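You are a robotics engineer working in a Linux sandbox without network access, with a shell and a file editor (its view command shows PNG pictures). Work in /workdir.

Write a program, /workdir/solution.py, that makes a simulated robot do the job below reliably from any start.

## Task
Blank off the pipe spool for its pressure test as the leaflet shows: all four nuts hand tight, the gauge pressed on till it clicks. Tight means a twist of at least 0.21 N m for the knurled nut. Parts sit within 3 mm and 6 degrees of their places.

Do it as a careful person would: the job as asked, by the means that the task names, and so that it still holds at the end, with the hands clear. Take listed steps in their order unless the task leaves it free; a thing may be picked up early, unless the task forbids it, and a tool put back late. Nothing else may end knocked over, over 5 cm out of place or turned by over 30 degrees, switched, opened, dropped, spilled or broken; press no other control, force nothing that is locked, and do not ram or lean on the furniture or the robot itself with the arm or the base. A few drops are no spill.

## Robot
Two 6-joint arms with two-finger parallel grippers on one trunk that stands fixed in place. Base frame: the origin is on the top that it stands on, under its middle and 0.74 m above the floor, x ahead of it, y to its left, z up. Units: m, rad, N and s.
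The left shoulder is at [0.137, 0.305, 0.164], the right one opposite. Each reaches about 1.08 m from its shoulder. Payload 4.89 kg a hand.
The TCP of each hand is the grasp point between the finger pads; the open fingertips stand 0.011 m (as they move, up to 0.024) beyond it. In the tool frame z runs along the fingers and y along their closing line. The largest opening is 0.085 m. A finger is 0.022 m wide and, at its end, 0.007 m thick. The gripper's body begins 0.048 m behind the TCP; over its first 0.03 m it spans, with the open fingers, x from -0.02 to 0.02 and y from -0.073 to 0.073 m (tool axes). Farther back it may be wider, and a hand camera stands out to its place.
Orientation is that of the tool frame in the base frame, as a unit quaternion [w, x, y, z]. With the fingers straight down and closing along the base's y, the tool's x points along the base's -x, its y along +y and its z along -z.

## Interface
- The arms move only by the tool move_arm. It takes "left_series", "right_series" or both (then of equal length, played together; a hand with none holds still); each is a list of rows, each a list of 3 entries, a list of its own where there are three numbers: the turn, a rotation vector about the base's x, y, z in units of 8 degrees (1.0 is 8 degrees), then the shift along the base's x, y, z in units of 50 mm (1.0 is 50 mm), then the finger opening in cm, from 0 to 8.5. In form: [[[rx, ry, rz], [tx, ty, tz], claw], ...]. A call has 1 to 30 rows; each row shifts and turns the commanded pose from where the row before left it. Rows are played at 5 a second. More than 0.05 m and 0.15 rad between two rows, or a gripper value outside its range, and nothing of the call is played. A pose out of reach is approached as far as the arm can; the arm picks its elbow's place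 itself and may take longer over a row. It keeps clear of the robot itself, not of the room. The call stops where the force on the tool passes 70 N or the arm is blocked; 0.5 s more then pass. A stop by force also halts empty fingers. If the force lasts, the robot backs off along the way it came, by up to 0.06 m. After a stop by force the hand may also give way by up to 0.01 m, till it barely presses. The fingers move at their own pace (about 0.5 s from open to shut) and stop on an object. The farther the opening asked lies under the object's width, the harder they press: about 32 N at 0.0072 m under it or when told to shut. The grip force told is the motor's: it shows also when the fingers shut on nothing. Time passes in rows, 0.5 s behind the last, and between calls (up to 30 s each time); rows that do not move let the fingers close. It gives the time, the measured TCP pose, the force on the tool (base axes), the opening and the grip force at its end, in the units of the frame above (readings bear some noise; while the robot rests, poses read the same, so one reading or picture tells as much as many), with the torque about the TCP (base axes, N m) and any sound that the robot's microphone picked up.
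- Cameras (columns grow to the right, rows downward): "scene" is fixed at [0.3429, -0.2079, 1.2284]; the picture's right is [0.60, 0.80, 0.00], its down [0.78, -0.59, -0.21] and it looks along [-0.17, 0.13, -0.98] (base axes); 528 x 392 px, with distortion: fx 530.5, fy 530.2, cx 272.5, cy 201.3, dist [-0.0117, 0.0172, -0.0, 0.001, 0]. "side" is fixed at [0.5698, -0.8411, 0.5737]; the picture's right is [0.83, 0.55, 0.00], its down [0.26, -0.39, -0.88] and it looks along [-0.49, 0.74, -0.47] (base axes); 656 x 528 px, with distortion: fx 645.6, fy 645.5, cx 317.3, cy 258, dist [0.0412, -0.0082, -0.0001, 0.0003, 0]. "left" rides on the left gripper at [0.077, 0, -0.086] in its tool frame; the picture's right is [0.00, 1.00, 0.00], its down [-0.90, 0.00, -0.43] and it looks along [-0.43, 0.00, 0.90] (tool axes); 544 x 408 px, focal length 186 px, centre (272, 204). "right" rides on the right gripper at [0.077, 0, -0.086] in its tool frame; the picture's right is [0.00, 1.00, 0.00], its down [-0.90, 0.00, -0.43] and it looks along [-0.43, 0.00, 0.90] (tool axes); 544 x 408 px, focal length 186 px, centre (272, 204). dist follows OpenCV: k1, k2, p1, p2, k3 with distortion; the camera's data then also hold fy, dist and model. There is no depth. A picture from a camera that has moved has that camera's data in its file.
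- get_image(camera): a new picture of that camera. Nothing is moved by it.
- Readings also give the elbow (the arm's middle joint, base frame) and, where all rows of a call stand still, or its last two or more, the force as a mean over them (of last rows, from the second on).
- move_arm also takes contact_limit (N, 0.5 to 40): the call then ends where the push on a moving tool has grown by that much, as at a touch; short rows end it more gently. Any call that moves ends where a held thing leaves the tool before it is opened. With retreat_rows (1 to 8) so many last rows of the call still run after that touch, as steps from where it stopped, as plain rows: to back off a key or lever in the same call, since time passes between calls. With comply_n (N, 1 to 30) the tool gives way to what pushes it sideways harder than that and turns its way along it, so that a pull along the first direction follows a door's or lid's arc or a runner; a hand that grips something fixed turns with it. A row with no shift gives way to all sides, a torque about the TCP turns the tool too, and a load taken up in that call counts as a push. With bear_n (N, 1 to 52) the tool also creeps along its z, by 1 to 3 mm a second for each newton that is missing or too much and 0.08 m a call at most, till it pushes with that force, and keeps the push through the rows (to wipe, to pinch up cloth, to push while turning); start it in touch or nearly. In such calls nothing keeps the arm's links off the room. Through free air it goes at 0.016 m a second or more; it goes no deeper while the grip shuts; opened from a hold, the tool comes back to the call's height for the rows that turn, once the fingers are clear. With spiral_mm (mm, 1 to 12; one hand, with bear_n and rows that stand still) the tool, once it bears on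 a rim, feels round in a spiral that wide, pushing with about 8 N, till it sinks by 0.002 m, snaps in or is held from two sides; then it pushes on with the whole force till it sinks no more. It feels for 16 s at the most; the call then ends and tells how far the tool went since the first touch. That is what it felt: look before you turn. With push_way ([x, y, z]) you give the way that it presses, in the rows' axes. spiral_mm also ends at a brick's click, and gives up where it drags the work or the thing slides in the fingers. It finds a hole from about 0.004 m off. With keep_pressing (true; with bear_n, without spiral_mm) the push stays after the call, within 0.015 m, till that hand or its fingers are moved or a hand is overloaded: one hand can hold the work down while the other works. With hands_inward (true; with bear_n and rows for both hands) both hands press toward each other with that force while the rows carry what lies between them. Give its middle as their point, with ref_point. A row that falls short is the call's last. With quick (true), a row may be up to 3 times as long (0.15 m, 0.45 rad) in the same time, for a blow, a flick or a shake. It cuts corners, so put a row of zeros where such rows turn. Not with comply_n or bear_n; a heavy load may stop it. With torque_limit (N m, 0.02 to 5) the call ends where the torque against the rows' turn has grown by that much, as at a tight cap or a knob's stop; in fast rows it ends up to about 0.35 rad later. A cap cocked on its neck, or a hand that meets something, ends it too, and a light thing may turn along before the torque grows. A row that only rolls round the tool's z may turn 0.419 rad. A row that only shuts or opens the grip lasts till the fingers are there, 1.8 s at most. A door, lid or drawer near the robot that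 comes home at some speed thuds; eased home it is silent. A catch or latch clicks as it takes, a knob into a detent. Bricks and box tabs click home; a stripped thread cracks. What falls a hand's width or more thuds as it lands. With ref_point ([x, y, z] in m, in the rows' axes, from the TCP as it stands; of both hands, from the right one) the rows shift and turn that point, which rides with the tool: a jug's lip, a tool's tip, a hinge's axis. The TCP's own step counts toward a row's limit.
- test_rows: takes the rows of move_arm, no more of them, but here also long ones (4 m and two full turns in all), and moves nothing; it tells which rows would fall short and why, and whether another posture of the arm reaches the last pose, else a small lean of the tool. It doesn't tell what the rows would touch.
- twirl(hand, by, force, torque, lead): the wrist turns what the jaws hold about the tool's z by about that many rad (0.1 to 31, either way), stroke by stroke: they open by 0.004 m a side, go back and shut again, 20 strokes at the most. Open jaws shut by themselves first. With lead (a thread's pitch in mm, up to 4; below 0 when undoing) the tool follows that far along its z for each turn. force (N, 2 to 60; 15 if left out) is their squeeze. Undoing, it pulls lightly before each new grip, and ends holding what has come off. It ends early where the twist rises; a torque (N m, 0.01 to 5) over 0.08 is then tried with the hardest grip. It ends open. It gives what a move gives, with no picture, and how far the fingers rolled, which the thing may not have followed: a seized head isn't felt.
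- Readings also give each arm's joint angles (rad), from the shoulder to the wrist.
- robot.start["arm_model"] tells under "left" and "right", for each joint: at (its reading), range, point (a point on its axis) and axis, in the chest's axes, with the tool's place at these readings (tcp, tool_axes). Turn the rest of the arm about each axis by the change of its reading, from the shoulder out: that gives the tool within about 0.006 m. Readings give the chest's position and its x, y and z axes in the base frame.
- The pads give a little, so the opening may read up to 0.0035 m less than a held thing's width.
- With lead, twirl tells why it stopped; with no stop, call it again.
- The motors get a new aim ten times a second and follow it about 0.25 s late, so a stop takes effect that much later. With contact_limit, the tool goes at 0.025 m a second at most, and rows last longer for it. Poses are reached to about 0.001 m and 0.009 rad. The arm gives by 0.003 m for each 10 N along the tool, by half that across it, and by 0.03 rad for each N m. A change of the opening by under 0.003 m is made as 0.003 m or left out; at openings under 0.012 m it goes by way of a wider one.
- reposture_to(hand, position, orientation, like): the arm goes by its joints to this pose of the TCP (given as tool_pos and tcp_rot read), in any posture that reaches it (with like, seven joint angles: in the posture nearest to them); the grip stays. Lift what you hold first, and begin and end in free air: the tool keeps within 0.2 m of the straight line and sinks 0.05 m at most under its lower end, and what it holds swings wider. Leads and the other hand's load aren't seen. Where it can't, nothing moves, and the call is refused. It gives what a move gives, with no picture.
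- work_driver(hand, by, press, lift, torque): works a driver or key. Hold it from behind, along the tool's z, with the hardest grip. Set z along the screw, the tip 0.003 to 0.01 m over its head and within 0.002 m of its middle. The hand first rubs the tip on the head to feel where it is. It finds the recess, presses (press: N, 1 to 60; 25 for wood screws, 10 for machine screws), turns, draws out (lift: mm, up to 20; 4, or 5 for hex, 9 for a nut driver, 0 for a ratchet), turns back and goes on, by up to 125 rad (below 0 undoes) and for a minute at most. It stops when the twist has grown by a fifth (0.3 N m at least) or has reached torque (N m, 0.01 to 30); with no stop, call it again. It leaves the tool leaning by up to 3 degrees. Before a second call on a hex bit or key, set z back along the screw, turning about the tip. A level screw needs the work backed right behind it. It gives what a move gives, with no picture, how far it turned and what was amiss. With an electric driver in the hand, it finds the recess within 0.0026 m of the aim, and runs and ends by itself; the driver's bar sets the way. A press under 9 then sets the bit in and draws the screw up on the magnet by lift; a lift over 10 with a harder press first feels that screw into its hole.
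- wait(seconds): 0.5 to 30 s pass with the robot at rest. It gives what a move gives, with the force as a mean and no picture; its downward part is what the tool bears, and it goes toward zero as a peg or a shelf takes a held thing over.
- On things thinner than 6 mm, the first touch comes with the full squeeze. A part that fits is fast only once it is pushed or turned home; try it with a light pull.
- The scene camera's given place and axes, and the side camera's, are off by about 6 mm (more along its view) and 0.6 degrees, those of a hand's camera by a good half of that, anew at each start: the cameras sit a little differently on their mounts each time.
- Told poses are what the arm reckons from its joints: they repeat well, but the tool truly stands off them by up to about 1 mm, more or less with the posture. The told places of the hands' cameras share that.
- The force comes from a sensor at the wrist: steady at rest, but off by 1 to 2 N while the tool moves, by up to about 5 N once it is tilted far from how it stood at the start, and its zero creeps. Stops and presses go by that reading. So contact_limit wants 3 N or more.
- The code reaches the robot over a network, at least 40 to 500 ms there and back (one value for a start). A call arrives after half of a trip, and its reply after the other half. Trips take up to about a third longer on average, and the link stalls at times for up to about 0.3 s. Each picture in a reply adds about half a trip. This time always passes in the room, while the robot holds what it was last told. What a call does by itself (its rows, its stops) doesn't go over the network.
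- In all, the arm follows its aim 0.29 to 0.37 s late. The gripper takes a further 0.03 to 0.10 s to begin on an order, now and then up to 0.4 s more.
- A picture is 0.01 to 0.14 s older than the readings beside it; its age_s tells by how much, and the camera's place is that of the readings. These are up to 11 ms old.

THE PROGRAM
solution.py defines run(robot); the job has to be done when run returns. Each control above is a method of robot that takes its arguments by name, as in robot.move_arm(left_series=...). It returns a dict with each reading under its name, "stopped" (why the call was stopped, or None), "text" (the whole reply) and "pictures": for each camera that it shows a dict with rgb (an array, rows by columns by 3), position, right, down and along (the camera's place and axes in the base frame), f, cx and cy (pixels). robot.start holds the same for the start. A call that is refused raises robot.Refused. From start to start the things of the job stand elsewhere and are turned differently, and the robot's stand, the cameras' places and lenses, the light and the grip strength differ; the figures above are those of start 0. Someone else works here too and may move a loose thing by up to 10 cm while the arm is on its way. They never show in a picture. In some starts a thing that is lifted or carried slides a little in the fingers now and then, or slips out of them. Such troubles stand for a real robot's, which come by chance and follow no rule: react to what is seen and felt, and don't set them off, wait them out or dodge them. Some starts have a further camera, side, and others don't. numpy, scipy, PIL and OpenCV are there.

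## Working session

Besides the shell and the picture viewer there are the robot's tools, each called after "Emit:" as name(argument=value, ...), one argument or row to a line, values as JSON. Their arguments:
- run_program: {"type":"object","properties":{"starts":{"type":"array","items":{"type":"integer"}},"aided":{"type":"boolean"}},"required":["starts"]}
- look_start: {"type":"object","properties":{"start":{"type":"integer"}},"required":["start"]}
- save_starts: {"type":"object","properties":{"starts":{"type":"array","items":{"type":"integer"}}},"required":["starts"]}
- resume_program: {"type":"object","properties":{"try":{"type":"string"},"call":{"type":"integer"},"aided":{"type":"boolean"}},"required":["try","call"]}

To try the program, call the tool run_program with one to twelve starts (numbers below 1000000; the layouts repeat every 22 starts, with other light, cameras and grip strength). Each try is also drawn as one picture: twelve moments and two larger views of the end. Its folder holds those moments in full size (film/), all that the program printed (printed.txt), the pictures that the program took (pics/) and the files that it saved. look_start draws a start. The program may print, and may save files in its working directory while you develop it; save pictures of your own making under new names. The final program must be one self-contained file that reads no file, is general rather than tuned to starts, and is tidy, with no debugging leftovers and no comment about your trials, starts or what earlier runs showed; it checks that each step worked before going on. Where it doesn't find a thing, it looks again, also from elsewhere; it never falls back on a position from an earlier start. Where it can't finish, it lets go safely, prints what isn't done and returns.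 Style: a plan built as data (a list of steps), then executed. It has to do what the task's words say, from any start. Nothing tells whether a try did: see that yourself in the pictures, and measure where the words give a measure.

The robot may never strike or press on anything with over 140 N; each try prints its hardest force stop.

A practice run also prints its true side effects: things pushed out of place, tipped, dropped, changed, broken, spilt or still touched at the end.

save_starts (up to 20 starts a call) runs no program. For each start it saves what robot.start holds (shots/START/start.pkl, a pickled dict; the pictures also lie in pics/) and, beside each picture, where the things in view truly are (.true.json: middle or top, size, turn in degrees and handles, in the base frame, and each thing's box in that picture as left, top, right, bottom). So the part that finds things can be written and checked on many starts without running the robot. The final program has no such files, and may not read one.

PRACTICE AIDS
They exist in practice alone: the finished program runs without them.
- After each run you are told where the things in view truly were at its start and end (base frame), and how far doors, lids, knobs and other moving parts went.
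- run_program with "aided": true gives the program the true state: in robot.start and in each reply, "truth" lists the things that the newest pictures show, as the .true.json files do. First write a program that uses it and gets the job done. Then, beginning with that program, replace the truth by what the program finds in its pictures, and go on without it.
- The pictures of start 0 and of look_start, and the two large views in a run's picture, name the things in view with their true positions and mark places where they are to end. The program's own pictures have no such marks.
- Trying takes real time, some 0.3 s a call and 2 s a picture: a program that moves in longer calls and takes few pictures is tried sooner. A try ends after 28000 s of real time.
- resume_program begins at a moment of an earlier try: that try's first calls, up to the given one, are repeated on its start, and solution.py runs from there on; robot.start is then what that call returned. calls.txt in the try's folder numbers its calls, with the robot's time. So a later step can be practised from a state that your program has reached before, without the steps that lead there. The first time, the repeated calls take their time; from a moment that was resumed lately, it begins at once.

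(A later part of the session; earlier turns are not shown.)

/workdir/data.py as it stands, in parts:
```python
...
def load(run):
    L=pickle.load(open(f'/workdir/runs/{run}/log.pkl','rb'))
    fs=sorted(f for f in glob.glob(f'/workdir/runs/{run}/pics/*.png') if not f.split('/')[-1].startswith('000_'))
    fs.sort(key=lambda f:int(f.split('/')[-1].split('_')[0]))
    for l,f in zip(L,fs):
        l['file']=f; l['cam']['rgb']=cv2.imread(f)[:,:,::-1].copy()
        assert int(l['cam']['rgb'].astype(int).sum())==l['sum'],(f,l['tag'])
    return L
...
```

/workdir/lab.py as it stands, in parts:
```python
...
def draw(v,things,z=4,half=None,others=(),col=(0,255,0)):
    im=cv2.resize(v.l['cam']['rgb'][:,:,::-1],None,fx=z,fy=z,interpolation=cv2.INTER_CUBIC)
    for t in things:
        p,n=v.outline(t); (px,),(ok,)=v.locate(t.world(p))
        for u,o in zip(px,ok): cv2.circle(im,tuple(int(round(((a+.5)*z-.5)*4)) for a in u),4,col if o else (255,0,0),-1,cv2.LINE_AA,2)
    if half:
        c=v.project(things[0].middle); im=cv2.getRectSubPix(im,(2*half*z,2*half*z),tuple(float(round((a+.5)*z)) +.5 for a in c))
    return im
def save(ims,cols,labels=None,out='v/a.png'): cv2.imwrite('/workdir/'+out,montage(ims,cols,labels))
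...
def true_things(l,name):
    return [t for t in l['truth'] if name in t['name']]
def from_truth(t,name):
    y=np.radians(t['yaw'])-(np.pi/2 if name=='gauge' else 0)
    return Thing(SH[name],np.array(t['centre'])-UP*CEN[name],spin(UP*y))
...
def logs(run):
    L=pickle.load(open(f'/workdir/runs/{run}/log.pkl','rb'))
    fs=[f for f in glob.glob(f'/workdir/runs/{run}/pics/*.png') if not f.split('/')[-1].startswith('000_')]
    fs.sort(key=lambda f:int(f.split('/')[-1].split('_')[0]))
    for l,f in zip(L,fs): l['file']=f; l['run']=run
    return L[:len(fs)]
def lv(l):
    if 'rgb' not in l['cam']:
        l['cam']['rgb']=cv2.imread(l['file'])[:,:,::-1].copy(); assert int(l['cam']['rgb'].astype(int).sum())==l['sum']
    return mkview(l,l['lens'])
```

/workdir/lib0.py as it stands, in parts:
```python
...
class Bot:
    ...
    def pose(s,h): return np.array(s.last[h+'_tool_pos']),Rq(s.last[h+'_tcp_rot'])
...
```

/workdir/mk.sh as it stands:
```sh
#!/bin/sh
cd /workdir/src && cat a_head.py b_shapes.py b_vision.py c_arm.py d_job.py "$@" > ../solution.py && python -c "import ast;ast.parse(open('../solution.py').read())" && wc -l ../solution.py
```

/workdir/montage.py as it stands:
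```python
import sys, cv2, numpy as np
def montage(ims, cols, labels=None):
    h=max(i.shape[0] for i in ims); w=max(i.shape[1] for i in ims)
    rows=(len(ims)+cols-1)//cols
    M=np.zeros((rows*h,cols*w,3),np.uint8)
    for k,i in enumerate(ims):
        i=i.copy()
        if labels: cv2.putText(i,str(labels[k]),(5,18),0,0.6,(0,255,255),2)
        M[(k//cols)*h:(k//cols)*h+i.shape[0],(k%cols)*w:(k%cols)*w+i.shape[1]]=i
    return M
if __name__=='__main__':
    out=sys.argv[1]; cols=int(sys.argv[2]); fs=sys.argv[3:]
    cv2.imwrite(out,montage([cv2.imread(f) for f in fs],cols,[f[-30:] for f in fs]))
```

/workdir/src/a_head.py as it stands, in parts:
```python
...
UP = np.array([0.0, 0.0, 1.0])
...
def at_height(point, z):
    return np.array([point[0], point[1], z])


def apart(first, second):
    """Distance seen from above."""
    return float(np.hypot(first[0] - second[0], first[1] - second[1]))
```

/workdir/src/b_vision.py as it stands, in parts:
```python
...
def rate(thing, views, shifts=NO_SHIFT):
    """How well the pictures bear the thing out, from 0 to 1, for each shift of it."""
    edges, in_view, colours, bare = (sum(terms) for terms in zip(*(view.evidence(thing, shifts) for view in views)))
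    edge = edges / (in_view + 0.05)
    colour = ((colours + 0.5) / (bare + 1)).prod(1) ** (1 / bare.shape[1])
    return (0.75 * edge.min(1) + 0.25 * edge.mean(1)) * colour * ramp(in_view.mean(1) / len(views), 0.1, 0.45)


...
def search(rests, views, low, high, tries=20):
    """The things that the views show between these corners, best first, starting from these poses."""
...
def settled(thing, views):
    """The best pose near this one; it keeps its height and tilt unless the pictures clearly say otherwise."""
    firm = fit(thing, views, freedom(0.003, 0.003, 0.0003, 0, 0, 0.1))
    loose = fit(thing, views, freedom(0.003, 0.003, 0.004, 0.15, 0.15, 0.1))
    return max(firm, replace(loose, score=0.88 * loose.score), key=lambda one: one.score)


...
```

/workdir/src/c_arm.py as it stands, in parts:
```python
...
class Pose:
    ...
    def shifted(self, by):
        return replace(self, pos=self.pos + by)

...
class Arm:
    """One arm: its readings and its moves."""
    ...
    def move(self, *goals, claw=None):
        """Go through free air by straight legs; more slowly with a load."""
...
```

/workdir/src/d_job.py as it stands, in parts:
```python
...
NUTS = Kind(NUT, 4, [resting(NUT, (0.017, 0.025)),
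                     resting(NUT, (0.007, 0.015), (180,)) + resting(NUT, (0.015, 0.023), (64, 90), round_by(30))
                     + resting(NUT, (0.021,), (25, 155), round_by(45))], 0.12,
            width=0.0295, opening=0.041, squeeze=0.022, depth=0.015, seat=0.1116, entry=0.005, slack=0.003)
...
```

```bash
cd /workdir && for s in 9 12; do echo == $s; sed -n '/put nut 3 on/,/run nut 3/p' runs/020_start$s/say.txt | cut -c1-200 | head -16; done; echo == 8;  sed -n '/put nut 4 on/,$p' runs/020_start8/say.txt | cut -c1-200 | grep -v scan| head -48
```

```text
== 9
 873/1132 put nut 3 on
 879/1140   scan #63 1.8s nut(0.1214 -0.2223 0.0170 t0 y0 s0.31)
 879/1140   close nut(0.1214 -0.2223 0.0170 t0 y0 s0.31) err [-4.6 -0.3 -8. ] true tilt 0 yaw -93.0
 887/1145   feel 0.032 False [ 0.1212 -0.2218  0.0324] y-3.38 l0 [-0.8  1.  -0.5]
 889/1147   grip 0.022 0.0293
 897/1158   held #64 [-4.7 -0.1 15.6] tw -0 s0.17 err [ 6.  -7.8 -7.9] true tilt 0 yaw 49.0
 900/1161   feel 0.1392 False [0.1128 0.1196 0.1395] y-0.91 l-0 [-0.7  0.8 -1.3]
 901/1163     heard: thud
 901/1163   grip 0.041 0.0412
 902/1164     heard: thud
 908/1170   shows #66 False nut(0.1158 0.1137 0.1291 t0 y-0 s-0.00) err [-70.2   0.8  10.6] true tilt 0 yaw -157.0
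 908/1170 !! Trouble('the nut is not seen in its place') @ ['put_on'] [0.1462 0.1404 0.2156] y-0.90 l0
 908/1170 get clear
 909/1171   grip 0.0681 0.068
 910/1172 put nut 3 on
 914/1176   shows #68 False nut(0.1159 0.1147 0.1289 t0 y-0 s-0.00) err [-70.2   0.8  10.6] true tilt 0 yaw -157.0
== 12
 620/ 802 put nut 3 on
 628/ 809   scan #52 0.2s nut(0.1488 -0.2020 0.0170 t0 y-0 s0.32)
 628/ 809   close nut(0.1488 -0.2020 0.0170 t0 y-0 s0.32) err [-3.2 -2.  -8. ] true tilt 0 yaw -75.0
 634/ 813   feel 0.032 False [ 0.1487 -0.202   0.0318] y-3.12 l0 [-0.5 -0.7  1.6]
 636/ 814   grip 0.022 0.0288
 644/ 826   held #53 [-2.5 -0.1 15.1] tw -0 s0.19 err [ 3.6 -4.8 -8.7] true tilt 0 yaw 52.0
 647/ 830   feel 0.1387 False [0.1126 0.118  0.1388] y-0.91 l0 [-0.4 -0.3  0.5]
 649/ 831     heard: thud
 649/ 831   grip 0.041 0.0413
 650/ 833     heard: thud, thud
 656/ 840   shows #55 False nut(0.1128 0.1197 0.1281 t0 y-0 s0.00) err [-70.6   1.   10.6] true tilt 0 yaw -142.0
 656/ 840 !! Trouble('the nut is not seen in its place') @ ['put_on'] [0.1462 0.1403 0.2164] y-0.91 l0
 656/ 840 get clear
 658/ 842   grip 0.068 0.068
 659/ 842 put nut 3 on
 664/ 847   shows #57 False nut(0.1130 0.1196 0.1277 t0 y-0 s0.00) err [-70.6   1.   10.6] true tilt 0 yaw -142.0
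== 8
 645/ 833 put nut 4 on
 652/ 839   close nut(0.1185 -0.2623 0.0170 t0 y-0 s0.35) err [-4.5  1.7 -8. ] true tilt 0 yaw -94.0
 657/ 844   feel 0.032 False [ 0.1178 -0.2618  0.032 ] y-4.03 l0 [0.3 0.2 0. ]
 658/ 845   grip 0.022 0.0288
 665/ 853   held #55 [-5.2  0.2 15.3] tw -0 s0.21 err [-8.5  4.  -8.5] true tilt 1 yaw -73.0
 667/ 855   feel 0.1389 False [0.1891 0.0423 0.1392] y-3.64 l-0 [-0.2  0.5 -0.8]
 668/ 856     heard: thud
 668/ 856   grip 0.041 0.0413
 674/ 861   shows #57 False nut(0.1874 0.0421 0.1286 t0 y-0 s0.00) err [69.7 -0.6 10.6] true tilt 0 yaw -23.0
 674/ 861 !! Trouble('the nut is not seen in its place') @ ['put_on'] [0.1651 0.0091 0.2159] y-3.64 l-0
 674/ 861 get clear
 676/ 862   grip 0.0682 0.0678
 677/ 863 put nut 4 on
 681/ 867   shows #59 False nut(0.1873 0.0422 0.1287 t0 y-0 s-0.00) err [69.7 -0.6 10.6] true tilt 0 yaw -23.0
 727/ 934   close nut(0.2832 -0.0105 0.0126 t1 y-0 s0.33) err [-1.7 -0.5 -4.4] true tilt 180 yaw -161.0
 733/ 939   feel 0.0276 False [ 0.2834 -0.0112  0.0274] y0.91 l-0 [-0.1  0.2  0.3]
 735/ 940   grip 0.022 0.0301
 740/ 948   held #64 [-7.1 -0.  14.9] tw -1 s0.12 err [-1.6  5.8 -4.8] true tilt 180 yaw -109.0
 743/ 951   feel 0.1385 True [0.1864 0.0369 0.1409] y1.82 l0 [-0.3  0.1  0.9]
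 744/ 953   grip 0.041 0.0413
 750/ 959   shows #66 False nut(0.1879 0.0406 0.1275 t0 y-0 s0.00) err [69.7 -0.6 10.6] true tilt 0 yaw -23.0
 750/ 959 !! Trouble('the nut is not seen in its place') @ ['put_on'] [0.2232 0.0544 0.216 ] y1.82 l-0
 750/ 959 get clear
 752/ 960   grip 0.0682 0.0678
 753/ 961 put nut 4 on
 757/ 965   shows #68 False nut(0.1885 0.0396 0.1264 t0 y-0 s0.01) err [69.7 -0.6 10.6] true tilt 0 yaw -23.0
 810/1034   close nut(0.1877 -0.0506 0.0173 t156 y90 s0.21) err [-1.3 -0.5  3.9] true tilt 148 yaw -100.0
 818/1039   feel 0.0341 False [ 0.1878 -0.0464  0.0337] y1.56 l15 [0.5 0.6 1. ]
 819/1040   grip 0.022 0.0294
 829/1050   feel 0.0177 True [ 0.138  -0.1306  0.0371] y0.00 l-9 [ 0.1  0.  -1. ]
 830/1051   grip 0.041 0.0406
 838/1060   close nut(0.1417 -0.1307 0.0170 t0 y-0 s0.43) err [-1.3  0.3 -8. ] true tilt 180 yaw 166.0
 844/1063   feel 0.032 False [ 0.1419 -0.1312  0.0317] y-0.13 l0 [0.1 0.3 0.4]
 845/1065   grip 0.022 0.0294
 852/1073   held #75 [-6.9  0.2 14.9] tw -0 s0.12 err [-1.8  6.4 -8.6] true tilt 180 yaw -82.0
 855/1076   feel 0.1385 False [0.187  0.0372 0.1382] y1.82 l-0 [-0.1  0.3 -0.5]
 856/1077     heard: thud
 856/1077   grip 0.041 0.0406
 862/1082   shows #77 False nut(0.1888 0.0397 0.1266 t0 y-0 s0.01) err [69.7 -0.6 10.6] true tilt 0 yaw -23.0
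 862/1082 !! Trouble('the nut is not seen in its place') @ ['put_on'] [0.2235 0.0544 0.2156] y1.82 l-0
 862/1082 get clear
 864/1083   grip 0.0682 0.0678
 865/1083 put nut 4 on
 868/1087   shows #79 False nut(0.1886 0.0397 0.1267 t0 y-0 s0.01) err [69.7 -0.6 10.6] true tilt 0 yaw -23.0
 895/1109   close nut(0.2221 -0.0598 0.0170 t0 y0 s0.33) err [-0.9  0.2 -8. ] true tilt 180 yaw -167.0
 901/1113   feel 0.032 False [ 0.2219 -0.0599  0.0314] y0.52 l-0 [0.3 0.2 0.3]
 902/1114   grip 0.022 0.0291
 908/1122   held #84 [-7.3  0.1 14.7] tw 0 s0.15 err [-1.8  6.2 -8.5] true tilt 179 yaw -92.0
```

```bash
cd /workdir && grep -h -A1 "put nut" runs/020_start{2,3,4,6,8,9,10,12}/say.txt >/dev/null; for s in 2 3 4 6 8 9 10 12; do echo == $s; awk '/put nut/{p=1} /run nut/{p=0} p' runs/020_start$s/say.txt | grep -E "held|feel 0.12|shows" | cut -c10-150 | awk '{printf "%s | ", $0} /shows/{print ""}' | sed -e 's/true tilt/tt/g; s/  */ /g; s/yaw [-0-9.]*//g; s/nut([^s]*//' | cut -c1-330 | head -5; done
```

```text
== 2
 held #52 [ 1.3 -0.5 15.5] tw 4 s0.24 err [1. 1.1 0.1] tt 0  | shows #53 True s0.32) err [0.5 0.9 0.6] tt 0  | 
 held #56 [-0.3 0.2 15.1] tw 0 s0.19 err [0.3 0.3 0.3] tt 0  | shows #57 True s0.26) err [-0.3 0.3 0.6] tt 0  | 
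 held #60 [ 0.5 0.1 14.4] tw 0 s0.24 err [-0.3 1. -0.2] tt 0  | shows #61 True s0.32) err [-0.2 1.1 0.6] tt 0  | 
 shows #65 False s0.00) err [ 0.4 -69.8 10.6] tt 0  | 
 held #70 [-0.2 -0.1 14.4] tw -0 s0.21 err [ 0.1 0.1 -0.2] tt 1  | shows #71 True s0.28) err [0.4 0.2 0.6] tt 0  | 
== 3
 held #81 [-0.4 0.2 14.7] tw 0 s0.21 err [-0.1 0.3 -0.4] tt 0  | shows #82 True s0.39) err [1. 0.6 0.6] tt 0  | 
 held #85 [-0.4 -0.1 14.6] tw -0 s0.30 err [-0.1 -0.2 0.3] tt 0  | shows #86 True s0.30) err [ 0.3 -0.1 0.6] tt 0  | 
 held #89 [-1.1 0. 14.8] tw -0 s0.28 err [ 0.1 0.2 -0.7] tt 0  | shows #90 True s0.34) err [0.3 0.7 0.6] tt 0  | 
 held #93 [ 0.1 -0.1 14.6] tw 0 s0.28 err [ 0.2 0.2 -0.1] tt 0  | shows #94 True s0.37) err [ 1. -0.1 0.6] tt 0  | 
== 4
 held #54 [-0.3 -0.1 14.5] tw 0 s0.18 err [-0.3 -0.4 -0.3] tt 1  | shows #55 True s0.35) err [-0.3 -0.3 0.6] tt 0  | 
 held #58 [ 0.6 0.2 14.5] tw -0 s0.27 err [ 0.1 0.3 -0.1] tt 0  | shows #59 True s0.23) err [-1.2 -0.8 0.6] tt 0  | 
 held #62 [ 0.1 -0.2 14.5] tw 0 s0.29 err [-0.3 0. 0.1] tt 0  | shows #63 True s0.28) err [-1. -0.1 0.6] tt 0  | 
 held #66 [-0.9 0.2 15.5] tw -0 s0.24 err [ 0.2 -0.5 0.3] tt 0  | shows #67 True s0.33) err [-0.5 -1. 0.6] tt 0  | 
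== 6
 held #43 [-0.2 0.3 14.3] tw -0 s0.22 err [ 0.2 0.5 -0.3] tt 1  | shows #44 True s0.42) err [ 1.1 -0.2 0.6] tt 0  | 
 held #47 [-0.1 -0.2 14.3] tw 0 s0.29 err [-0.6 -0.3 -0.3] tt 1  | shows #48 True s0.31) err [ 0.5 -1.1 0.6] tt 0  | 
 held #51 [-0.8 0. 15.3] tw -0 s0.34 err [-0.1 0.3 -0.4] tt 0  | shows #52 True s0.26) err [ 0.3 -0.4 0.6] tt 0  | 
 held #55 [ 0.5 -0. 15.1] tw 0 s0.26 err [ 1.1 -0.7 -0.3] tt 0  | shows #56 True s0.38) err [ 1.2 -0.9 0.6] tt 0  | 
== 8
 held #43 [ 0.4 -0. 14.8] tw -0 s0.27 err [-0.3 -0.5 -0.2] tt 0  | shows #44 True s0.30) err [0.1 0.1 0.6] tt 0  | 
 held #47 [ 0.3 0.2 15.2] tw -0 s0.23 err [-1. -0. 0.3] tt 0  | shows #48 True s0.41) err [-1. -0.2 0.6] tt 0  | 
 held #51 [ 1.1 -0. 15.3] tw 0 s0.34 err [-0.5 -0.6 0.1] tt 0  | shows #52 True s0.34) err [-0.6 0.5 0.6] tt 0  | 
 held #55 [-5.2 0.2 15.3] tw -0 s0.21 err [-8.5 4. -8.5] tt 1  | shows #57 False s0.00) err [69.7 -0.6 10.6] tt 0  | 
 shows #59 False s-0.00) err [69.7 -0.6 10.6] tt 0  | 
== 9
 held #56 [-0. -0. 15.] tw 0 s0.32 err [ 0.4 -0.7 -0.6] tt 0  | shows #57 True s0.32) err [0.5 0.6 0.6] tt 0  | 
 held #60 [-0.1 0.2 14.9] tw -0 s0.23 err [0. 0.6 0.3] tt 0  | shows #61 True s0.38) err [-0.4 0.1 0.6] tt 0  | 
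 held #64 [-4.7 -0.1 15.6] tw -0 s0.17 err [ 6. -7.8 -7.9] tt 0  | shows #66 False s-0.00) err [-70.2 0.8 10.6] tt 0  | 
 shows #68 False s-0.00) err [-70.2 0.8 10.6] tt 0  | 
 held #77 [ 0.2 0.1 15.5] tw -0 s0.25 err [0.3 0.4 0.1] tt 0  | shows #78 True s0.34) err [-0.2 0.8 0.6] tt 0  | 
== 10
 held #65 [ 0.1 -0. 15.1] tw 0 s0.29 err [ 0.1 -0.1 -0.1] tt 0  | shows #66 True s0.24) err [0.4 0.6 0.6] tt 0  | 
 held #69 [ 0.2 0.2 14.8] tw 0 s0.23 err [ 0.2 -0.1 0.1] tt 0  | shows #70 True s0.40) err [-0.7 0.3 0.6] tt 0  | 
 held #73 [ 0.1 0.2 14.4] tw 0 s0.25 err [ 0.2 0.5 -0.4] tt 0  | shows #74 True s0.35) err [-0.3 1. 0.6] tt 0  | 
 held #77 [-0. -0.1 14.9] tw 0 s0.23 err [ 0.2 0.1 -0.4] tt 0  | shows #78 True s0.34) err [-0. -0.1 0.6] tt 0  | 
== 12
 held #45 [ 0.2 -0.1 15.3] tw 0 s0.31 err [ 0.3 0.1 -0. ] tt 0  | shows #46 True s0.30) err [0.2 1. 0.6] tt 0  | 
 held #49 [ 0.2 0. 14.7] tw 0 s0.22 err [-0.3 -0.6 -0. ] tt 0  | shows #50 True s0.35) err [-0.6 0.3 0.6] tt 0  | 
 held #53 [-2.5 -0.1 15.1] tw -0 s0.19 err [ 3.6 -4.8 -8.7] tt 0  | shows #55 False s0.00) err [-70.6 1. 10.6] tt 0  | 
 shows #57 False s0.00) err [-70.6 1. 10.6] tt 0  | 
 held #66 [ 0.2 -0.1 14.4] tw -0 s0.26 err [-0.4 0.6 -0.4] tt 0  | shows #67 True s0.35) err [-0.6 1. 0.6] tt 0  | 
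```

```bash
cd /workdir && cat > e.py <<'E'
from lab import *
ims=[]
for run,i in (('020_start9',63),('020_start12',52),('020_start8',54)):
    L=logs(run); vs=[lv(L[i-1]),lv(L[i])]
    ts=true_things(L[i],'nut'); t=min(ts,key=lambda t:apart(t['centre'],L[i]['pos'])); T=from_truth(t,'nut')
    print(run,[np.round(v.eye,3) for v in vs],T.middle)
    f=settled(T,vs); print(' true start',f.middle*1000,f.score,[rate(f,[v])[0] for v in vs])
    for tries in (2,6):
      r=search(NUTS.rests[0],vs,at_height(T.middle,0)-[.04,.04,0],at_height(T.middle,0)+[.04,.04,0],tries)
      print(' search',tries,[(x.middle*1000,round(x.score,2),[round(rate(x,[v])[0],2) for v in vs]) for x in r])
    ims+=[draw(v,[f],5,30) for v in vs]+[draw(v,[r[0]],5,30,col=(0,0,255)) for v in vs]
save(ims,4)
E
python e.py; grep -E "scan #" runs/020_start9/say.txt | grep nut | cut -c1-330 | head
```

```text
020_start9 [array([ 0.21, -0.2 ,  0.28]), array([ 0.2 , -0.24,  0.18])] [ 0.13 -0.22  0.03]
 true start [ 125.92 -222.26   25.01] 0.3012324732125981 [np.float64(0.29704989516071423), np.float64(0.2826790532886234)]
 search 2 [(array([ 125.89, -222.25,   25.01]), 0.3, [np.float64(0.3), np.float64(0.27)])]
 search 6 [(array([ 125.89, -222.25,   25.01]), 0.3, [np.float64(0.3), np.float64(0.27)]), (array([ 143.27, -222.07,   18.32]), 0.03, [np.float64(0.04), np.float64(0.03)])]
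020_start12 [array([ 0.22, -0.14,  0.28]), array([ 0.22, -0.19,  0.19])] [ 0.15 -0.2   0.03]
 true start [ 152.38 -199.95   25.  ] 0.2995951102134439 [np.float64(0.247496750003993), np.float64(0.33390615377956917)]
 search 2 [(array([ 148.73, -202.03,   17.01]), 0.32, [np.float64(0.29), np.float64(0.32)])]
 search 6 [(array([ 148.73, -202.03,   17.01]), 0.32, [np.float64(0.29), np.float64(0.32)])]
020_start8 [array([ 0.21, -0.29,  0.28]), array([ 0.17, -0.33,  0.19])] [ 0.12 -0.26  0.02]
 true start [ 121.86 -264.49   25.  ] 0.32766666221727886 [np.float64(0.3407989618680106), np.float64(0.274653146039294)]
 search 2 [(array([ 118.83, -262.52,   17.01]), 0.34, [np.float64(0.35), np.float64(0.28)])]
 search 6 [(array([ 118.83, -262.52,   17.01]), 0.34, [np.float64(0.35), np.float64(0.28)])]
 174/ 432   scan #19 39.0s gauge(0.1990 -0.1505 0.0820 t1 y180 s0.26) nut(0.1754 -0.2304 0.0250 t0 y0 s0.47) nut(0.1362 -0.0892 0.0250 t0 y0 s0.36) nut(0.1317 -0.1458 0.0250 t0 y0 s0.33) nut(0.1259 -0.2222 0.0250 t0 y0 s0.33) washer(0.0727 -0.2106 0.0205 t0 y0 s0.80) washer(0.0725 -0.2728 0.0205 t0 y0 s0.79) washer(0.0730 -0.148
 334/ 636   scan #25 37.3s gauge(0.1994 -0.1507 0.0810 t2 y179 s0.25) nut(0.1753 -0.2307 0.0250 t0 y0 s0.41) nut(0.1318 -0.1460 0.0250 t0 y0 s0.37) nut(0.1360 -0.0902 0.0250 t0 y0 s0.35) nut(0.1257 -0.2221 0.0250 t0 y-0 s0.29) washer(0.0729 -0.2108 0.0206 t0 y0 s0.78) washer(0.0731 -0.1487 0.0206 t0 y0 s0.78) washer(0.0727 -0.27
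 669/ 953   scan #55 1.7s nut(0.1358 -0.0895 0.0250 t0 y-0 s0.38)
 781/1052   scan #59 0.1s nut(0.1315 -0.1458 0.0250 t0 y0 s0.48)
 879/1140   scan #63 1.8s nut(0.1214 -0.2223 0.0170 t0 y0 s0.31)
 926/1223   scan #70 33.6s gauge(0.1995 -0.1507 0.0815 t1 y179 s0.26) nut(0.1756 -0.2306 0.0250 t0 y0 s0.43) peg(0.0735 -0.0865 0.0160 t0 y0 s0.48) peg(0.0731 -0.2108 0.0160 t0 y0 s0.47) peg(0.0733 -0.1487 0.0160 t0 y0 s0.40) peg(0.0728 -0.2730 0.0160 t0 y0 s0.36)
1079/1364   scan #76 1.5s nut(0.1755 -0.2304 0.0250 t0 y0 s0.47)
```

View /workdir/v/a.png

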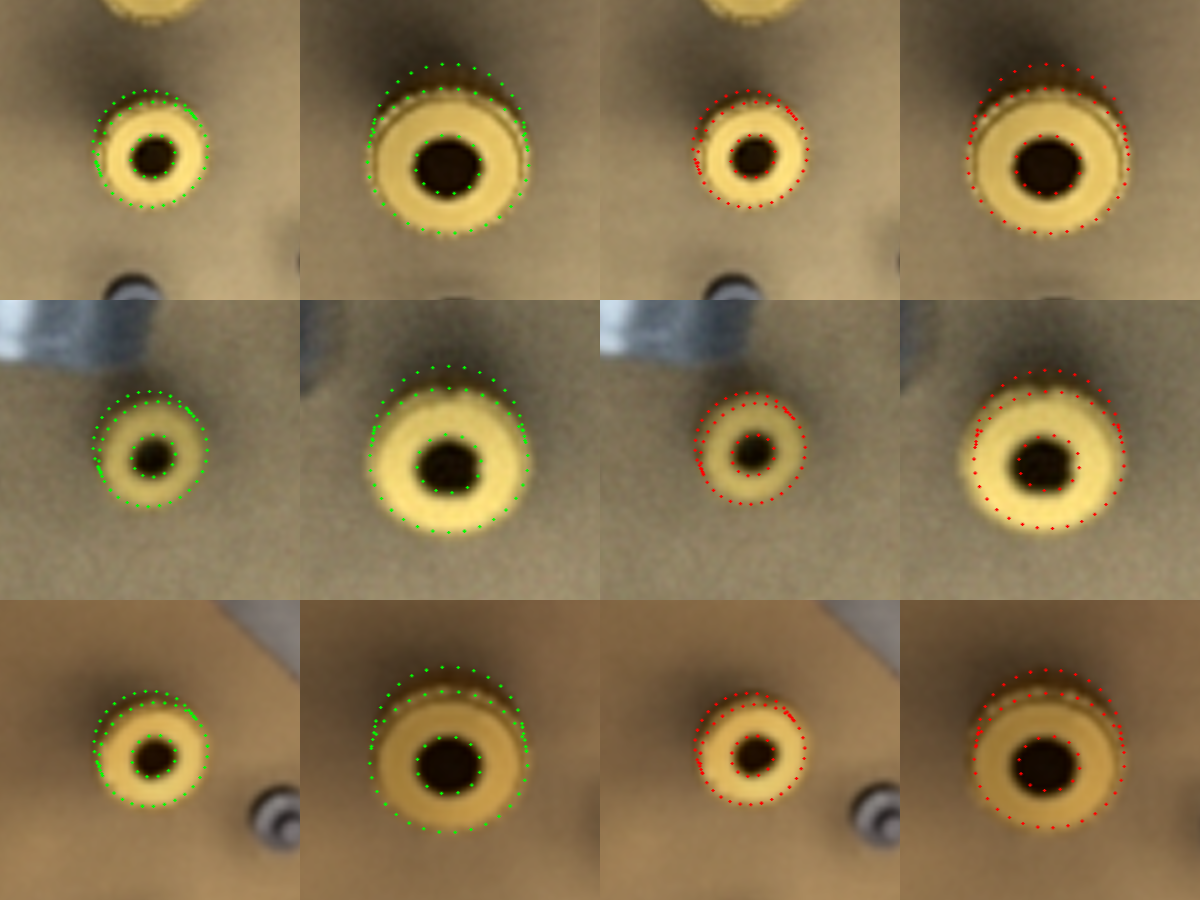

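```bash
cd /workdir && echo == 5; sed -n '/put washer 4 on/,$p' runs/020_start5/say.txt | cut -c1-200 | head -34; echo == 3; sed -n '/put washer 4 on/,/put nut 1/p' runs/020_start3/say.txt | cut -c1-200 | head -24; echo == 2; sed -n '/put nut 4 on/,/run nut 4/p' runs/020_start2/say.txt | cut -c1-200 | head -12;  echo == 10; sed -n '/lay the gasket/,/put the cover/p' runs/020_start10/say.txt | cut -c1-200 | head -24
```

```text
== 5
 313/ 494 put washer 4 on
 319/ 500   scan #41 0.7s washer(0.0724 -0.2744 0.0160 t22 y90 s0.61)
 319/ 500   close washer(0.0724 -0.2744 0.0160 t22 y90 s0.61) err [-0.6 -1.4 -5. ] true tilt 0 yaw -90.0
 325/ 504   feel 0.0354 False [ 0.0723 -0.2729  0.0354] y-1.56 l-5 [ 0.5 -0.8 -0.2]
 326/ 505   grip 0.022 0.03
 333/ 512   held #42 [-0.7  0.1 19.5] tw -17 s0.26 err [-0.7  0.6 -5. ] true tilt 22 yaw 151.0
 338/ 516   feel 0.1128 True [0.1802 0.0482 0.1309] y-3.64 l17 [-0.3  0.1 -0.8]
 339/ 518   held #43 [-1.2  0.2 19.5] tw -17 s0.27 err [-0.9  0.1 -4.5] true tilt 22 yaw 151.0
 342/ 522   feel 0.113 True [0.1812 0.0489 0.1314] y-3.64 l17 [ 0.4  0.1 -1.2]
 343/ 523   held #44 [-3.2  0.2 19.5] tw -17 s0.23 err [-2.4  1.3 -5.9] true tilt 18 yaw 151.0
 346/ 526   feel 0.1136 True [0.1838 0.0464 0.1318] y-3.64 l17 [ 0.1 -0.5 -1.5]
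 347/ 528   held #45 [-0.7  0.1 19.5] tw -17 s0.22 err [-0.8  0.1 -4.9] true tilt 6 yaw 151.0
 350/ 531   feel 0.1128 True [0.179  0.0491 0.129 ] y-3.64 l17 [-0.1 -0.3 -1.7]
 351/ 533   held #46 [-3.8  0.4 19.4] tw -17 s0.31 err [-3.6  1.1 -5.9] true tilt 6 yaw 151.0
 354/ 536   feel 0.1137 True [0.1828 0.0452 0.1297] y-3.64 l17 [ 0.  -0.3 -0.6]
 355/ 537   held #47 [-0.7  0.4 19.5] tw -17 s0.22 err [-1.7  0.5 -5.5] true tilt 3 yaw 151.0
 358/ 540   feel 0.1128 True [0.1819 0.0496 0.1287] y-3.64 l17 [-0.1  0.1 -1.3]
 359/ 543   held #48 [-1.5  0.3 19.4] tw -17 s0.21 err [-1.9  0.6 -6.4] true tilt 4 yaw 150.0
 362/ 546   feel 0.1131 True [0.184  0.0465 0.1276] y-3.64 l17 [ 0.   0.  -0.8]
 363/ 547   held #49 [-1.1  0.4 19.4] tw -17 s0.21 err [-1.2  0.1 -7. ] true tilt 9 yaw 150.0
 366/ 549   feel 0.1129 True [0.1789 0.0494 0.1285] y-3.64 l17 [ 0.  -0.3 -0.9]
 367/ 550 !! Trouble('the washer does not go on') @ ['put_on', 'seat'] [0.1789 0.0499 0.1466] y-3.64 l17
 367/ 550 get clear
 377/ 559   feel 0.0155 True [-0.0021 -0.1343  0.0253] y-2.01 l17 [-0.1  0.3  0.4]
 378/ 560   grip 0.042 0.0416
 380/ 561 put washer 4 on
 386/ 565   shows #51 False washer(0.1869 0.0473 0.0991 t0 y0 s0.03) err [ -0.1 -70.    0. ] true tilt 0 yaw -7.0
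 389/ 568 !! Trouble('there is no room for the hand') @ ['put_on', 'pick', 'close_up', 'look_from', 'choose'] [ 0.031  -0.1697  0.1896] y-2.47 l0
 389/ 568 get clear
 391/ 569   grip 0.0689 0.0695
 392/ 569 put washer 4 on
 397/ 573   shows #54 False washer(0.1878 0.0463 0.0994 t0 y0 s0.03) err [ -0.1 -70.    0. ] true tilt 0 yaw -7.0
 400/ 576 !! Trouble('there is no room for the hand') @ ['put_on', 'pick', 'close_up', 'look_from', 'choose'] [ 0.0307 -0.1704  0.1903] y-2.47 l0
 400/ 576 get clear
== 3
 583/ 847 put washer 4 on
 588/ 853   scan #69 0.1s washer(0.2004 0.2705 0.0105 t0 y0 s0.66)
 588/ 853   close washer(0.2004 0.2705 0.0105 t0 y0 s0.66) err [ 0.4  0.5 -0.5] true tilt 0 yaw 97.0
 593/ 856   feel 0.033 True [0.2007 0.2705 0.046 ] y-1.56 l-0 [ 0.2 -0.2  0.2]
 593/ 856 !! Trouble('the hand met something on its way down to the washer') @ ['put_on', 'pick'] [0.2007 0.2705 0.046 ] y-1.56 l-0
 593/ 856 get clear
 594/ 857   grip 0.05 0.0501
 596/ 858 put washer 4 on
 602/ 863   shows #71 False washer(0.1874 -0.1121 0.0988 t0 y-0 s0.03) err [ -0.  -70.1   0. ] true tilt 0 yaw -61.0
 613/ 877   scan #73 4.8s gauge(0.1009 0.1508 0.0810 t2 y-0 s0.28) nut(0.1533 0.0956 0.0250 t0 y0 s0.43) nut(0.1135 0.2551 0.0250 t0 y-0 s0.39) nut(0.1643 0.2217 0.0250 t0 y-0 s0.38) nut(0.1508 0.1629
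 622/ 886   scan #75 0.6s washer(0.2001 0.2706 0.0105 t0 y0 s0.59)
 622/ 886   close washer(0.2001 0.2706 0.0105 t0 y0 s0.59) err [ 0.1  0.6 -0.5] true tilt 0 yaw 97.0
 627/ 890   feel 0.033 False [0.2005 0.2702 0.0326] y3.65 l-0 [ 0.1 -0.2 -0.5]
 629/ 892   grip 0.022 0.0297
 636/ 900   held #76 [-0.5 -0.  22.1] tw 0 s0.42 err [-0.5  0.4  0.4] true tilt 0 yaw 30.0
 638/ 903   feel 0.1161 True [ 0.1868 -0.1152  0.137 ] y2.47 l0 [ 0.5 -0.2 -1.3]
 639/ 904   held #77 [-0.9 -0.2 22.1] tw 0 s0.46 err [-0.1  0.6 -0.4] true tilt 0 yaw 30.0
 644/ 910   feel 0.1161 True [ 0.1864 -0.1157  0.1205] y2.47 l-0 [0.9 0.  0.6]
 645/ 911   grip 0.042 0.0423
 648/ 914   shows #78 True washer(0.1865 -0.1152 0.1005 t0 y-0 s0.38) err [-0.  -0.1  0. ] true tilt 0 yaw 30.0
 648/ 914 put nut 1 on
== 2
 924/1181 put nut 4 on
 930/1187   scan #63 0.1s nut(0.1500 0.2716 0.0250 t0 y-0 s0.43)
 930/1187   close nut(0.1500 0.2716 0.0250 t0 y-0 s0.43) err [ 0.   0.6 -0. ] true tilt 0 yaw 86.0
 935/1191   feel 0.04 False [0.1504 0.2713 0.0394] y3.64 l-0 [0.2 0.2 1. ]
 936/1191   grip 0.022 0.0216
 936/1191 !! Trouble('the fingers did not get the nut') @ ['put_on', 'pick'] [0.1504 0.2713 0.0393] y3.64 l-0
 936/1191 get clear
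 937/1192   grip 0.0296 0.0296
 939/1193 put nut 4 on
 944/1198   shows #65 False nut(0.1890 -0.1173 0.1275 t0 y-0 s0.00) err [  0.4 -69.8  10.6] true tilt 0 yaw 96.0
 955/1210   scan #67 4.1s gauge(0.1019 0.1509 0.0803 t3 y0 s0.25) nut(0.1055 0.2173 0.0250 t0 y0 s0.40) peg(0.2272 0.2117 0.0160 t0 y0 s0.43) peg(0.2271 0.0874 0.0160 t0 y0 s0.43) peg(0.2271 0.1495 0.
 965/1219   scan #69 0.2s nut(0.1054 0.2171 0.0250 t0 y0 s0.40)
== 10
  49/  48 lay the gasket on
  59/  92   scan #7 12.1s cover(0.0383 0.2364 0.0209 t0 y11 s0.12) gasket(0.2147 0.2851 0.0175 t0 y-0 s0.56) peg(-0.0702 0.0888 0.0160 t0 y-0 s0.15) peg(0.2009 0.1512 0.0169 t3 y-0 s0.14)
  76/ 107   scan #9 0.4s gasket(0.2146 0.2849 0.0175 t0 y-0 s0.52)
  76/ 107   close gasket(0.2146 0.2849 0.0175 t0 y-0 s0.52) err [-0.4 -0.1 -0.5] true tilt 0 yaw -89.0
  83/ 111   feel 0.038 False [0.2146 0.2519 0.0382] y0.00 l0 [-0.2  0.   0.6]
  84/ 113   grip 0.015 0.0208
  86/ 116 !! Trouble('the right arm was held up: stopped in row 5 (right hand): the held thing left the tool; the commanded pose is now the measured one') @ ['put_on', 'pick', 'lift', 'move'] [0.214  
  86/ 116 get clear
  87/ 116   grip 0.034 0.0344
  88/ 117 lay the gasket on
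  94/ 159   shows #11 False gasket(0.1510 0.0765 0.0825 t0 y0 s0.00) err [ -71.7 -196.1   65. ] true tilt 0 yaw -90.0
 104/ 208   scan #13 12.9s cover(0.0386 0.2363 0.0209 t0 y11 s0.12) gasket(0.2210 0.2761 0.0175 t0 y0 s0.53) peg(0.2067 0.1490 0.0160 t0 y-0 s0.19) peg(0.0926 0.0129 0.0160 t0 y-0 s0.14)
 124/ 231   scan #15 0.3s gasket(0.2203 0.2763 0.0176 t0 y-0 s0.54)
 124/ 231   close gasket(0.2203 0.2763 0.0176 t0 y-0 s0.54) err [-0.7  0.3 -0.4] true tilt 0 yaw -90.0
 130/ 257   feel 0.0381 False [0.1865 0.2765 0.0377] y1.56 l0 [ 0.2 -0.1  0.5]
 132/ 272   grip 0.015 0.0208
 137/ 290   held #16 [ -0.9 -33.4  20.2] tw -0 s0.30 err [ 1.2  0.6 -0.4] true tilt 0 yaw -90.0
 141/ 295   feel 0.0982 True [0.116  0.0795 0.1051] y1.56 l0 [0.  0.2 1.3]
 142/ 297   grip 0.034 0.0336
 146/ 301   shows #17 True gasket(0.1493 0.0793 0.0841 t0 y0 s0.41) err [-0.7  0.9  0. ] true tilt 0 yaw -90.0
 146/ 301 put the cover on
```

```bash
cd /workdir && cat > e.py <<'E'
from lab import *
ims=[];lab=[]
for run,idx in (('020_start0',(8,9,10)),('020_start7',(6,7,8))):
    L=logs(run)
    for i in idx: lv(L[i]); ims.append(L[i]['cam']['rgb'][:,:,::-1]); lab.append('%s %d'%(run,i))
save(ims,3,lab)
E
python e.py; sed -n 14,32p runs/020_start0/calls.txt | cut -c1-200
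```

```text
14 36.7 s move_arm
15 37.6 s move_arm
16 37.7 s get_image
17 37.9 s test_rows
18 38.0 s test_rows
19 41.1 s move_arm
20 41.1 s get_image
21 41.3 s test_rows
22 41.5 s test_rows
23 44.6 s move_arm
24 44.7 s get_image
25 44.8 s test_rows
26 44.9 s test_rows
27 48.0 s move_arm
28 48.1 s get_image
29 48.3 s test_rows
30 48.4 s test_rows
31 51.5 s move_arm
32 51.6 s get_image
```

View /workdir/v/a.png

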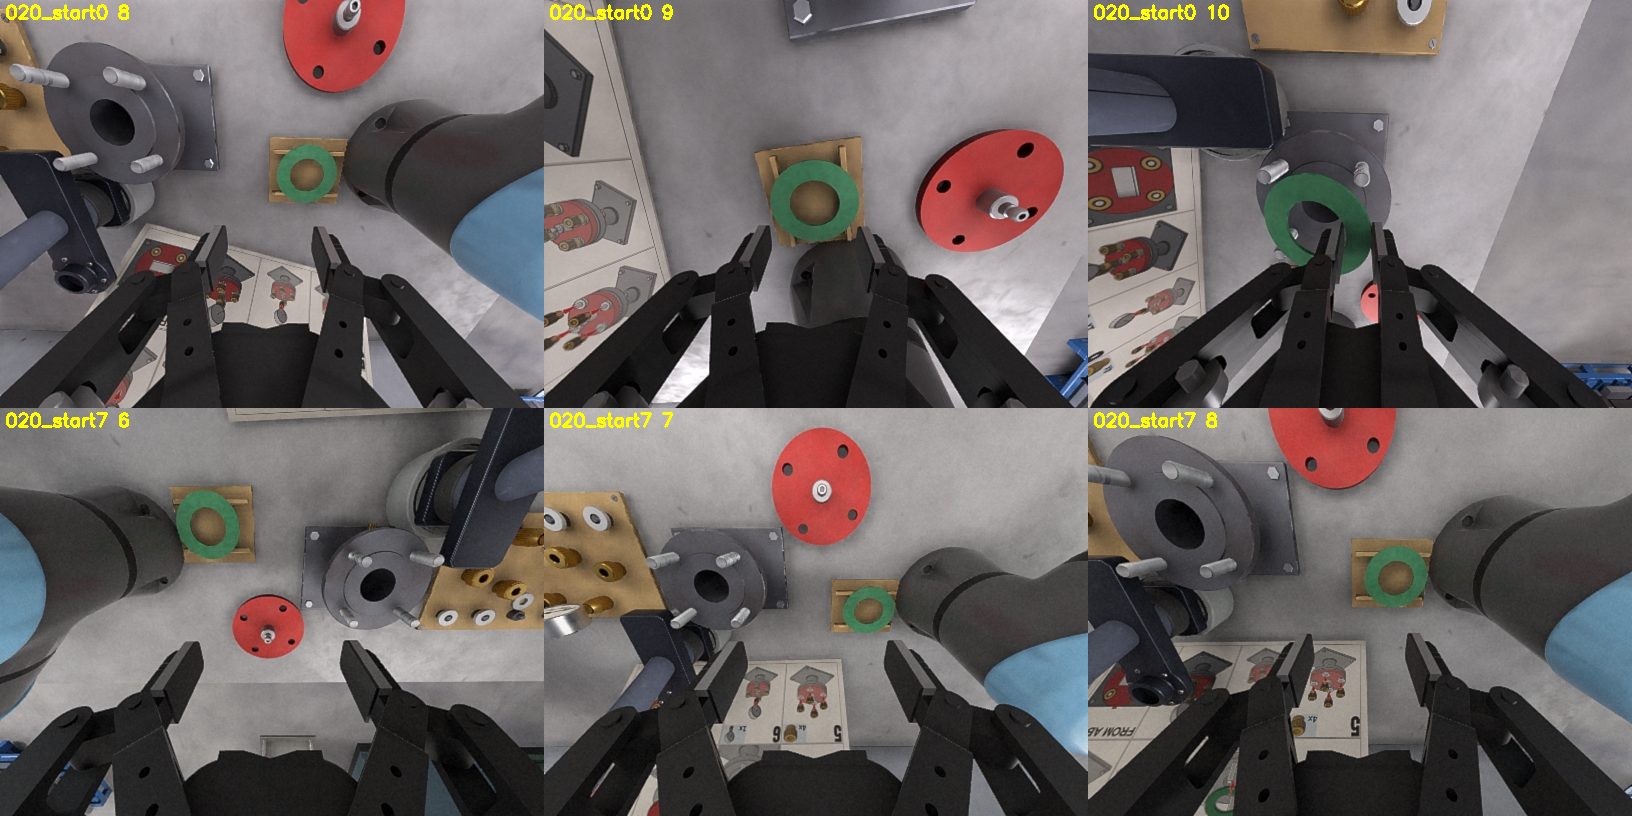

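```bash
cd /workdir && awk '$2>78 && $2<100' runs/020_start0/calls.txt; python - <<'E'
import pickle,numpy as np
s=pickle.load(open('shots/0/start.pkl','rb'))
for k,v in s['arm_model']['right'].items(): print(k,np.round(v,3).tolist())
E
grep -h "held" runs/020_start{2,3,4,5,6,8,9,11,12}/say.txt | grep -E -- "-?33\.[0-9] " | cut -c1-120
```

```text
47 80.6 s move_arm
48 80.7 s get_image
49 81.2 s test_rows
50 84.6 s move_arm
51 85.5 s move_arm
52 87.8 s move_arm
53 89.6 s move_arm
54 89.7 s test_rows
55 91.6 s move_arm
56 91.7 s test_rows
57 91.8 s test_rows
58 95.7 s move_arm
59 95.8 s get_image
60 96.9 s move_arm
61 99.0 s move_arm
62 99.9 s move_arm
at [0.738, 0.162, 0.0, 1.464, 1.626, 1.571, 0.737]
range [[-2.967, 2.967], [-1.658, 1.955], [0.0, 0.0], [0.035, 2.862], [-1.152, 4.765], [-2.967, 2.967], [-3.054, 3.054]]
point [[0.06, -0.42, 0.0], [-0.033, -0.318, 0.0], [-0.033, -0.318, 0.0], [0.106, -0.369, 0.419], [0.396, -0.105, 0.398], [0.31, -0.011, 0.398], [0.384, 0.056, 0.298]]
axis [[0.0, 0.0, 1.0], [-0.673, 0.74, 0.0], [0.0, 0.0, 0.0], [-0.673, 0.74, 0.0], [0.673, -0.74, 0.0], [-0.74, -0.673, 0.0], [-0.0, 0.0, -1.0]]
  91/ 171   held #10 [ 0.  33.6 19.5] tw -4 s0.36 err [ 0.6 -0.7  0. ] true tilt 0 yaw 89.0
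  92/ 164   held #10 [-0.5 33.4 20.9] tw -0 s0.43 err [-0.9 -0.6 -0. ] true tilt 0 yaw 90.0
 102/ 150   held #10 [-1.4 33.5 25. ] tw 1 s0.31 err [-1.2 -0.7 -1.2] true tilt 6 yaw 93.0
  85/ 116   held #10 [-0.2 33.3 20.3] tw 0 s0.44 err [0.1 1.3 0.5] true tilt 0 yaw -91.0
  94/ 170   held #10 [-0.5 33.4 20.8] tw -0 s0.47 err [ 0.  -1.2  0.5] true tilt 0 yaw 90.0
  87/ 129   held #10 [-0.  33.3 20.9] tw -0 s0.44 err [-0.1  0.9 -0.6] true tilt 0 yaw -90.0
  88/ 145   held #10 [-0.3 33.7 20.6] tw -0 s0.42 err [ 0.3  0.9 -0.5] true tilt 0 yaw -94.0
  84/ 121   held #10 [-0.1 33.3 20.6] tw -0 s0.42 err [ 0.8  1.  -0.2] true tilt 0 yaw -84.0Traceback (most recent call last):
  File "<stdin>", line 3, in <module>
    return _wrapfunc(a, 'round', decimals=decimals, out=out)
    return _wrapit(obj, method, *args, **kwds)
    result = getattr(arr, method)(*args, **kwds)
numpy._core._exceptions._UFuncOutputCastingError: Cannot cast ufunc 'multiply' output from dtype('float64') to dtype('bool') with casting rule 'same_kind'
```

```bash
cd /workdir && cat > src/x_t1.py <<'E'

def run(robot):
    a=Arm(robot,'left'); a.claw=0.015
    for i in range(16):
        a.move(a.aim.shifted(0.008*UP))
        r=robot.get_image(camera='left')
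        t=[t for t in r['truth'] if 'gasket' in t['name']][0]
        print(np.round(a.pose.pos,4),np.round(np.array(t['centre'])-a.pose.pos,4),t['tilt'],a.force)
        if i in (2,8,14): robot.get_image(camera='side')
E
./mk.sh x_t1.py
```

```text
1398 ../solution.py
```

Emit:
resume_program(
  try="020_start0",
  call=53,
  aided=true,
)

```text
start 0: the program crashed; ended at 97 s after 12 calls; force stops 0; side effects: spool gasket is still touched; picture: runs/021_start0/film.png
truly, at the start (base frame, m): fibre gasket middle [0.035, -0.29, 0.018], turned 90.0 degrees; test cover middle [0.206, -0.312, 0.023], turned 111.0 degrees; thick washer middle [0.177, 0.087, 0.021], turned 90.0 degrees; thick washer middle [0.177, 0.149, 0.021], turned 90.0 degrees; thick washer middle [0.177, 0.211, 0.021], turned 90.0 degrees; thick washer middle [0.177, 0.273, 0.021], turned 90.0 degrees; knurled nut middle [0.124, 0.093, 0.02], turned 81.0 degrees; knurled nut middle [0.102, 0.162, 0.02], turned 101.0 degrees; knurled nut middle [0.061, 0.232, 0.02], turned 86.0 degrees; knurled nut middle [0.124, 0.217, 0.02], turned 63.0 degrees; pressure gauge middle [0.051, 0.15, 0.059], turned 90.0 degrees
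truly, at the end (base frame, m): fibre gasket middle [0.035, -0.273, 0.044], turned 93.0 degrees; test cover middle [0.206, -0.312, 0.023], turned 111.0 degrees; thick washer middle [0.177, 0.087, 0.021], turned 90.0 degrees; thick washer middle [0.177, 0.149, 0.021], turned 90.0 degrees; thick washer middle [0.177, 0.211, 0.021], turned 90.0 degrees; thick washer middle [0.177, 0.273, 0.021], turned 90.0 degrees; knurled nut middle [0.124, 0.093, 0.02], turned 81.0 degrees; knurled nut middle [0.102, 0.162, 0.02], turned 101.0 degrees; knurled nut middle [0.061, 0.232, 0.02], turned 86.0 degrees; knurled nut middle [0.124, 0.217, 0.02], turned 63.0 degrees; pressure gauge middle [0.051, 0.15, 0.059], turned 90.0 degrees; leaflet middle [-0.215, -0.197, 0.133], turned 73.0 degrees
[ 0.0353 -0.2576  0.0458] [-0.0003 -0.0324 -0.0208] 0 [0.  0.2 1. ]
[ 0.0353 -0.2575  0.054 ] [-0.0003 -0.0325 -0.021 ] 0 [0.3 0.4 0.7]
[ 0.0353 -0.2574  0.0617] [-0.0003 -0.0316 -0.0237] 7 [ 0.  -0.2 -1.7]
[ 0.0351 -0.2575  0.0698] [-0.0011 -0.0305 -0.0268] 15 [-0.8  0.2 -1.7]
[ 0.0351 -0.2572  0.0781] [-0.0011 -0.0298 -0.0301] 22 [-0.3  0.6  0.1]
Traceback (most recent call last):
  File "solution.py", line 1394, in run
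    a.move(a.aim.shifted(0.008*UP))
    ~~~~~~^^^^^^^^^^^^^^^^^^^^^^^^^
  File "solution.py", line 732, in move
    raise Trouble(f"the {self.side} arm was held up: {stop or 'it fell short'}")
<run_path>.Trouble: the left arm was held up: stopped in row 1 (left hand): the held thing left the tool; the commanded pose is now the measured one
```

```bash
cd /workdir && cat slides.py | head -30; python slides.py 2>&1 | tail -40 | cut -c1-200; cat data.py
```

```text
import re,numpy as np,sys,glob
for f in sorted(glob.glob(sys.argv[1]+'*/say.txt')):
    D={}
    for l in open(f):
        m=re.search(r'rel (\w+) \[(.*)\] (\S+) (\S+) (\S+)',l)
        if m: D.setdefault(m[1],[]).append((np.array(m[2].split(),float),float(m[3]),float(m[5])))
    print(f)
    for k,v in D.items():
        if max(np.abs(x[0]-v[0][0]).max() for x in v)>1.6 or max(abs(x[1]-v[0][1]) for x in v)>2:
            o=[]
            for x in v:
                if not o or np.abs(x[0]-o[-1][0]).max()>1.3 or abs(x[1]-o[-1][1])>2: o.append(x)
            print('  ',k,' '.join('(%.0f %.0f %.0f|%d)'%(*x[0],x[1]) for x in o[:8]))
Traceback (most recent call last):
  File "/workdir/slides.py", line 2, in <module>
    for f in sorted(glob.glob(sys.argv[1]+'*/say.txt')):
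                              ~~~~~~~~^^^
IndexError: list index out of range
import pickle, glob, cv2, numpy as np
def load(run):
    L=pickle.load(open(f'/workdir/runs/{run}/log.pkl','rb'))
    fs=sorted(f for f in glob.glob(f'/workdir/runs/{run}/pics/*.png') if not f.split('/')[-1].startswith('000_'))
    fs.sort(key=lambda f:int(f.split('/')[-1].split('_')[0]))
    for l,f in zip(L,fs):
        l['file']=f; l['cam']['rgb']=cv2.imread(f)[:,:,::-1].copy()
        assert int(l['cam']['rgb'].astype(int).sum())==l['sum'],(f,l['tag'])
    return L
def show(L,tags,out='v/a.png',cols=4,crop=None,z=1):
    from montage import montage
    S=[l for l in L if any(t in l['tag'] for t in tags)]
    ims=[l['cam']['rgb'][:,:,::-1] for l in S]
    if crop: ims=[i[crop[0]:crop[1],crop[2]:crop[3]] for i in ims]
    if z!=1: ims=[cv2.resize(i,None,fx=z,fy=z,interpolation=cv2.INTER_CUBIC) for i in ims]
    cv2.imwrite(out,montage(ims,cols,[l['tag'] for l in S]))
def callof(run,tag):
    L=pickle.load(open(f'/workdir/runs/{run}/log.pkl','rb'))
    C=[int(l.split()[0]) for l in open(f'/workdir/runs/{run}/calls.txt') if 'get_image' in l]
    return [c for l,c in zip(L,C) if l['tag']==tag]
RUNS=['014_start0']+['016_start%d'%s for s in (1,3,10,14,17)]+['017_start%d'%s for s in (2,4,5,6,7,8,9,11,12,15,16,19)]
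def one(run,tags):
    L=pickle.load(open(f'/workdir/runs/{run}/log.pkl','rb'))
    fs=[f for f in glob.glob(f'/workdir/runs/{run}/pics/*.png') if not f.split('/')[-1].startswith('000_')]
    fs.sort(key=lambda f:int(f.split('/')[-1].split('_')[0]))
    out=[]
    for l,f in zip(L,fs):
        if tags(l['tag']) if callable(tags) else l['tag'] in tags:
            l['cam']['rgb']=cv2.imread(f)[:,:,::-1].copy(); l['run']=run
            assert int(l['cam']['rgb'].astype(int).sum())==l['sum'],(f,l['tag'])
            out.append(l)
    return out
def grid(S,cols,crop=None,z=1,out='v/a.png'):
    from montage import montage
    ims=[l['cam']['rgb'][:,:,::-1] for l in S]
    if crop: ims=[i[crop[0]:crop[1],crop[2]:crop[3]] for i in ims]
    if z!=1: ims=[cv2.resize(i,None,fx=z,fy=z,interpolation=cv2.INTER_CUBIC) for i in ims]
    cv2.imwrite(out,montage(ims,cols,[l['run'].split('start')[1]+' '+l['tag'] for l in S]))
```

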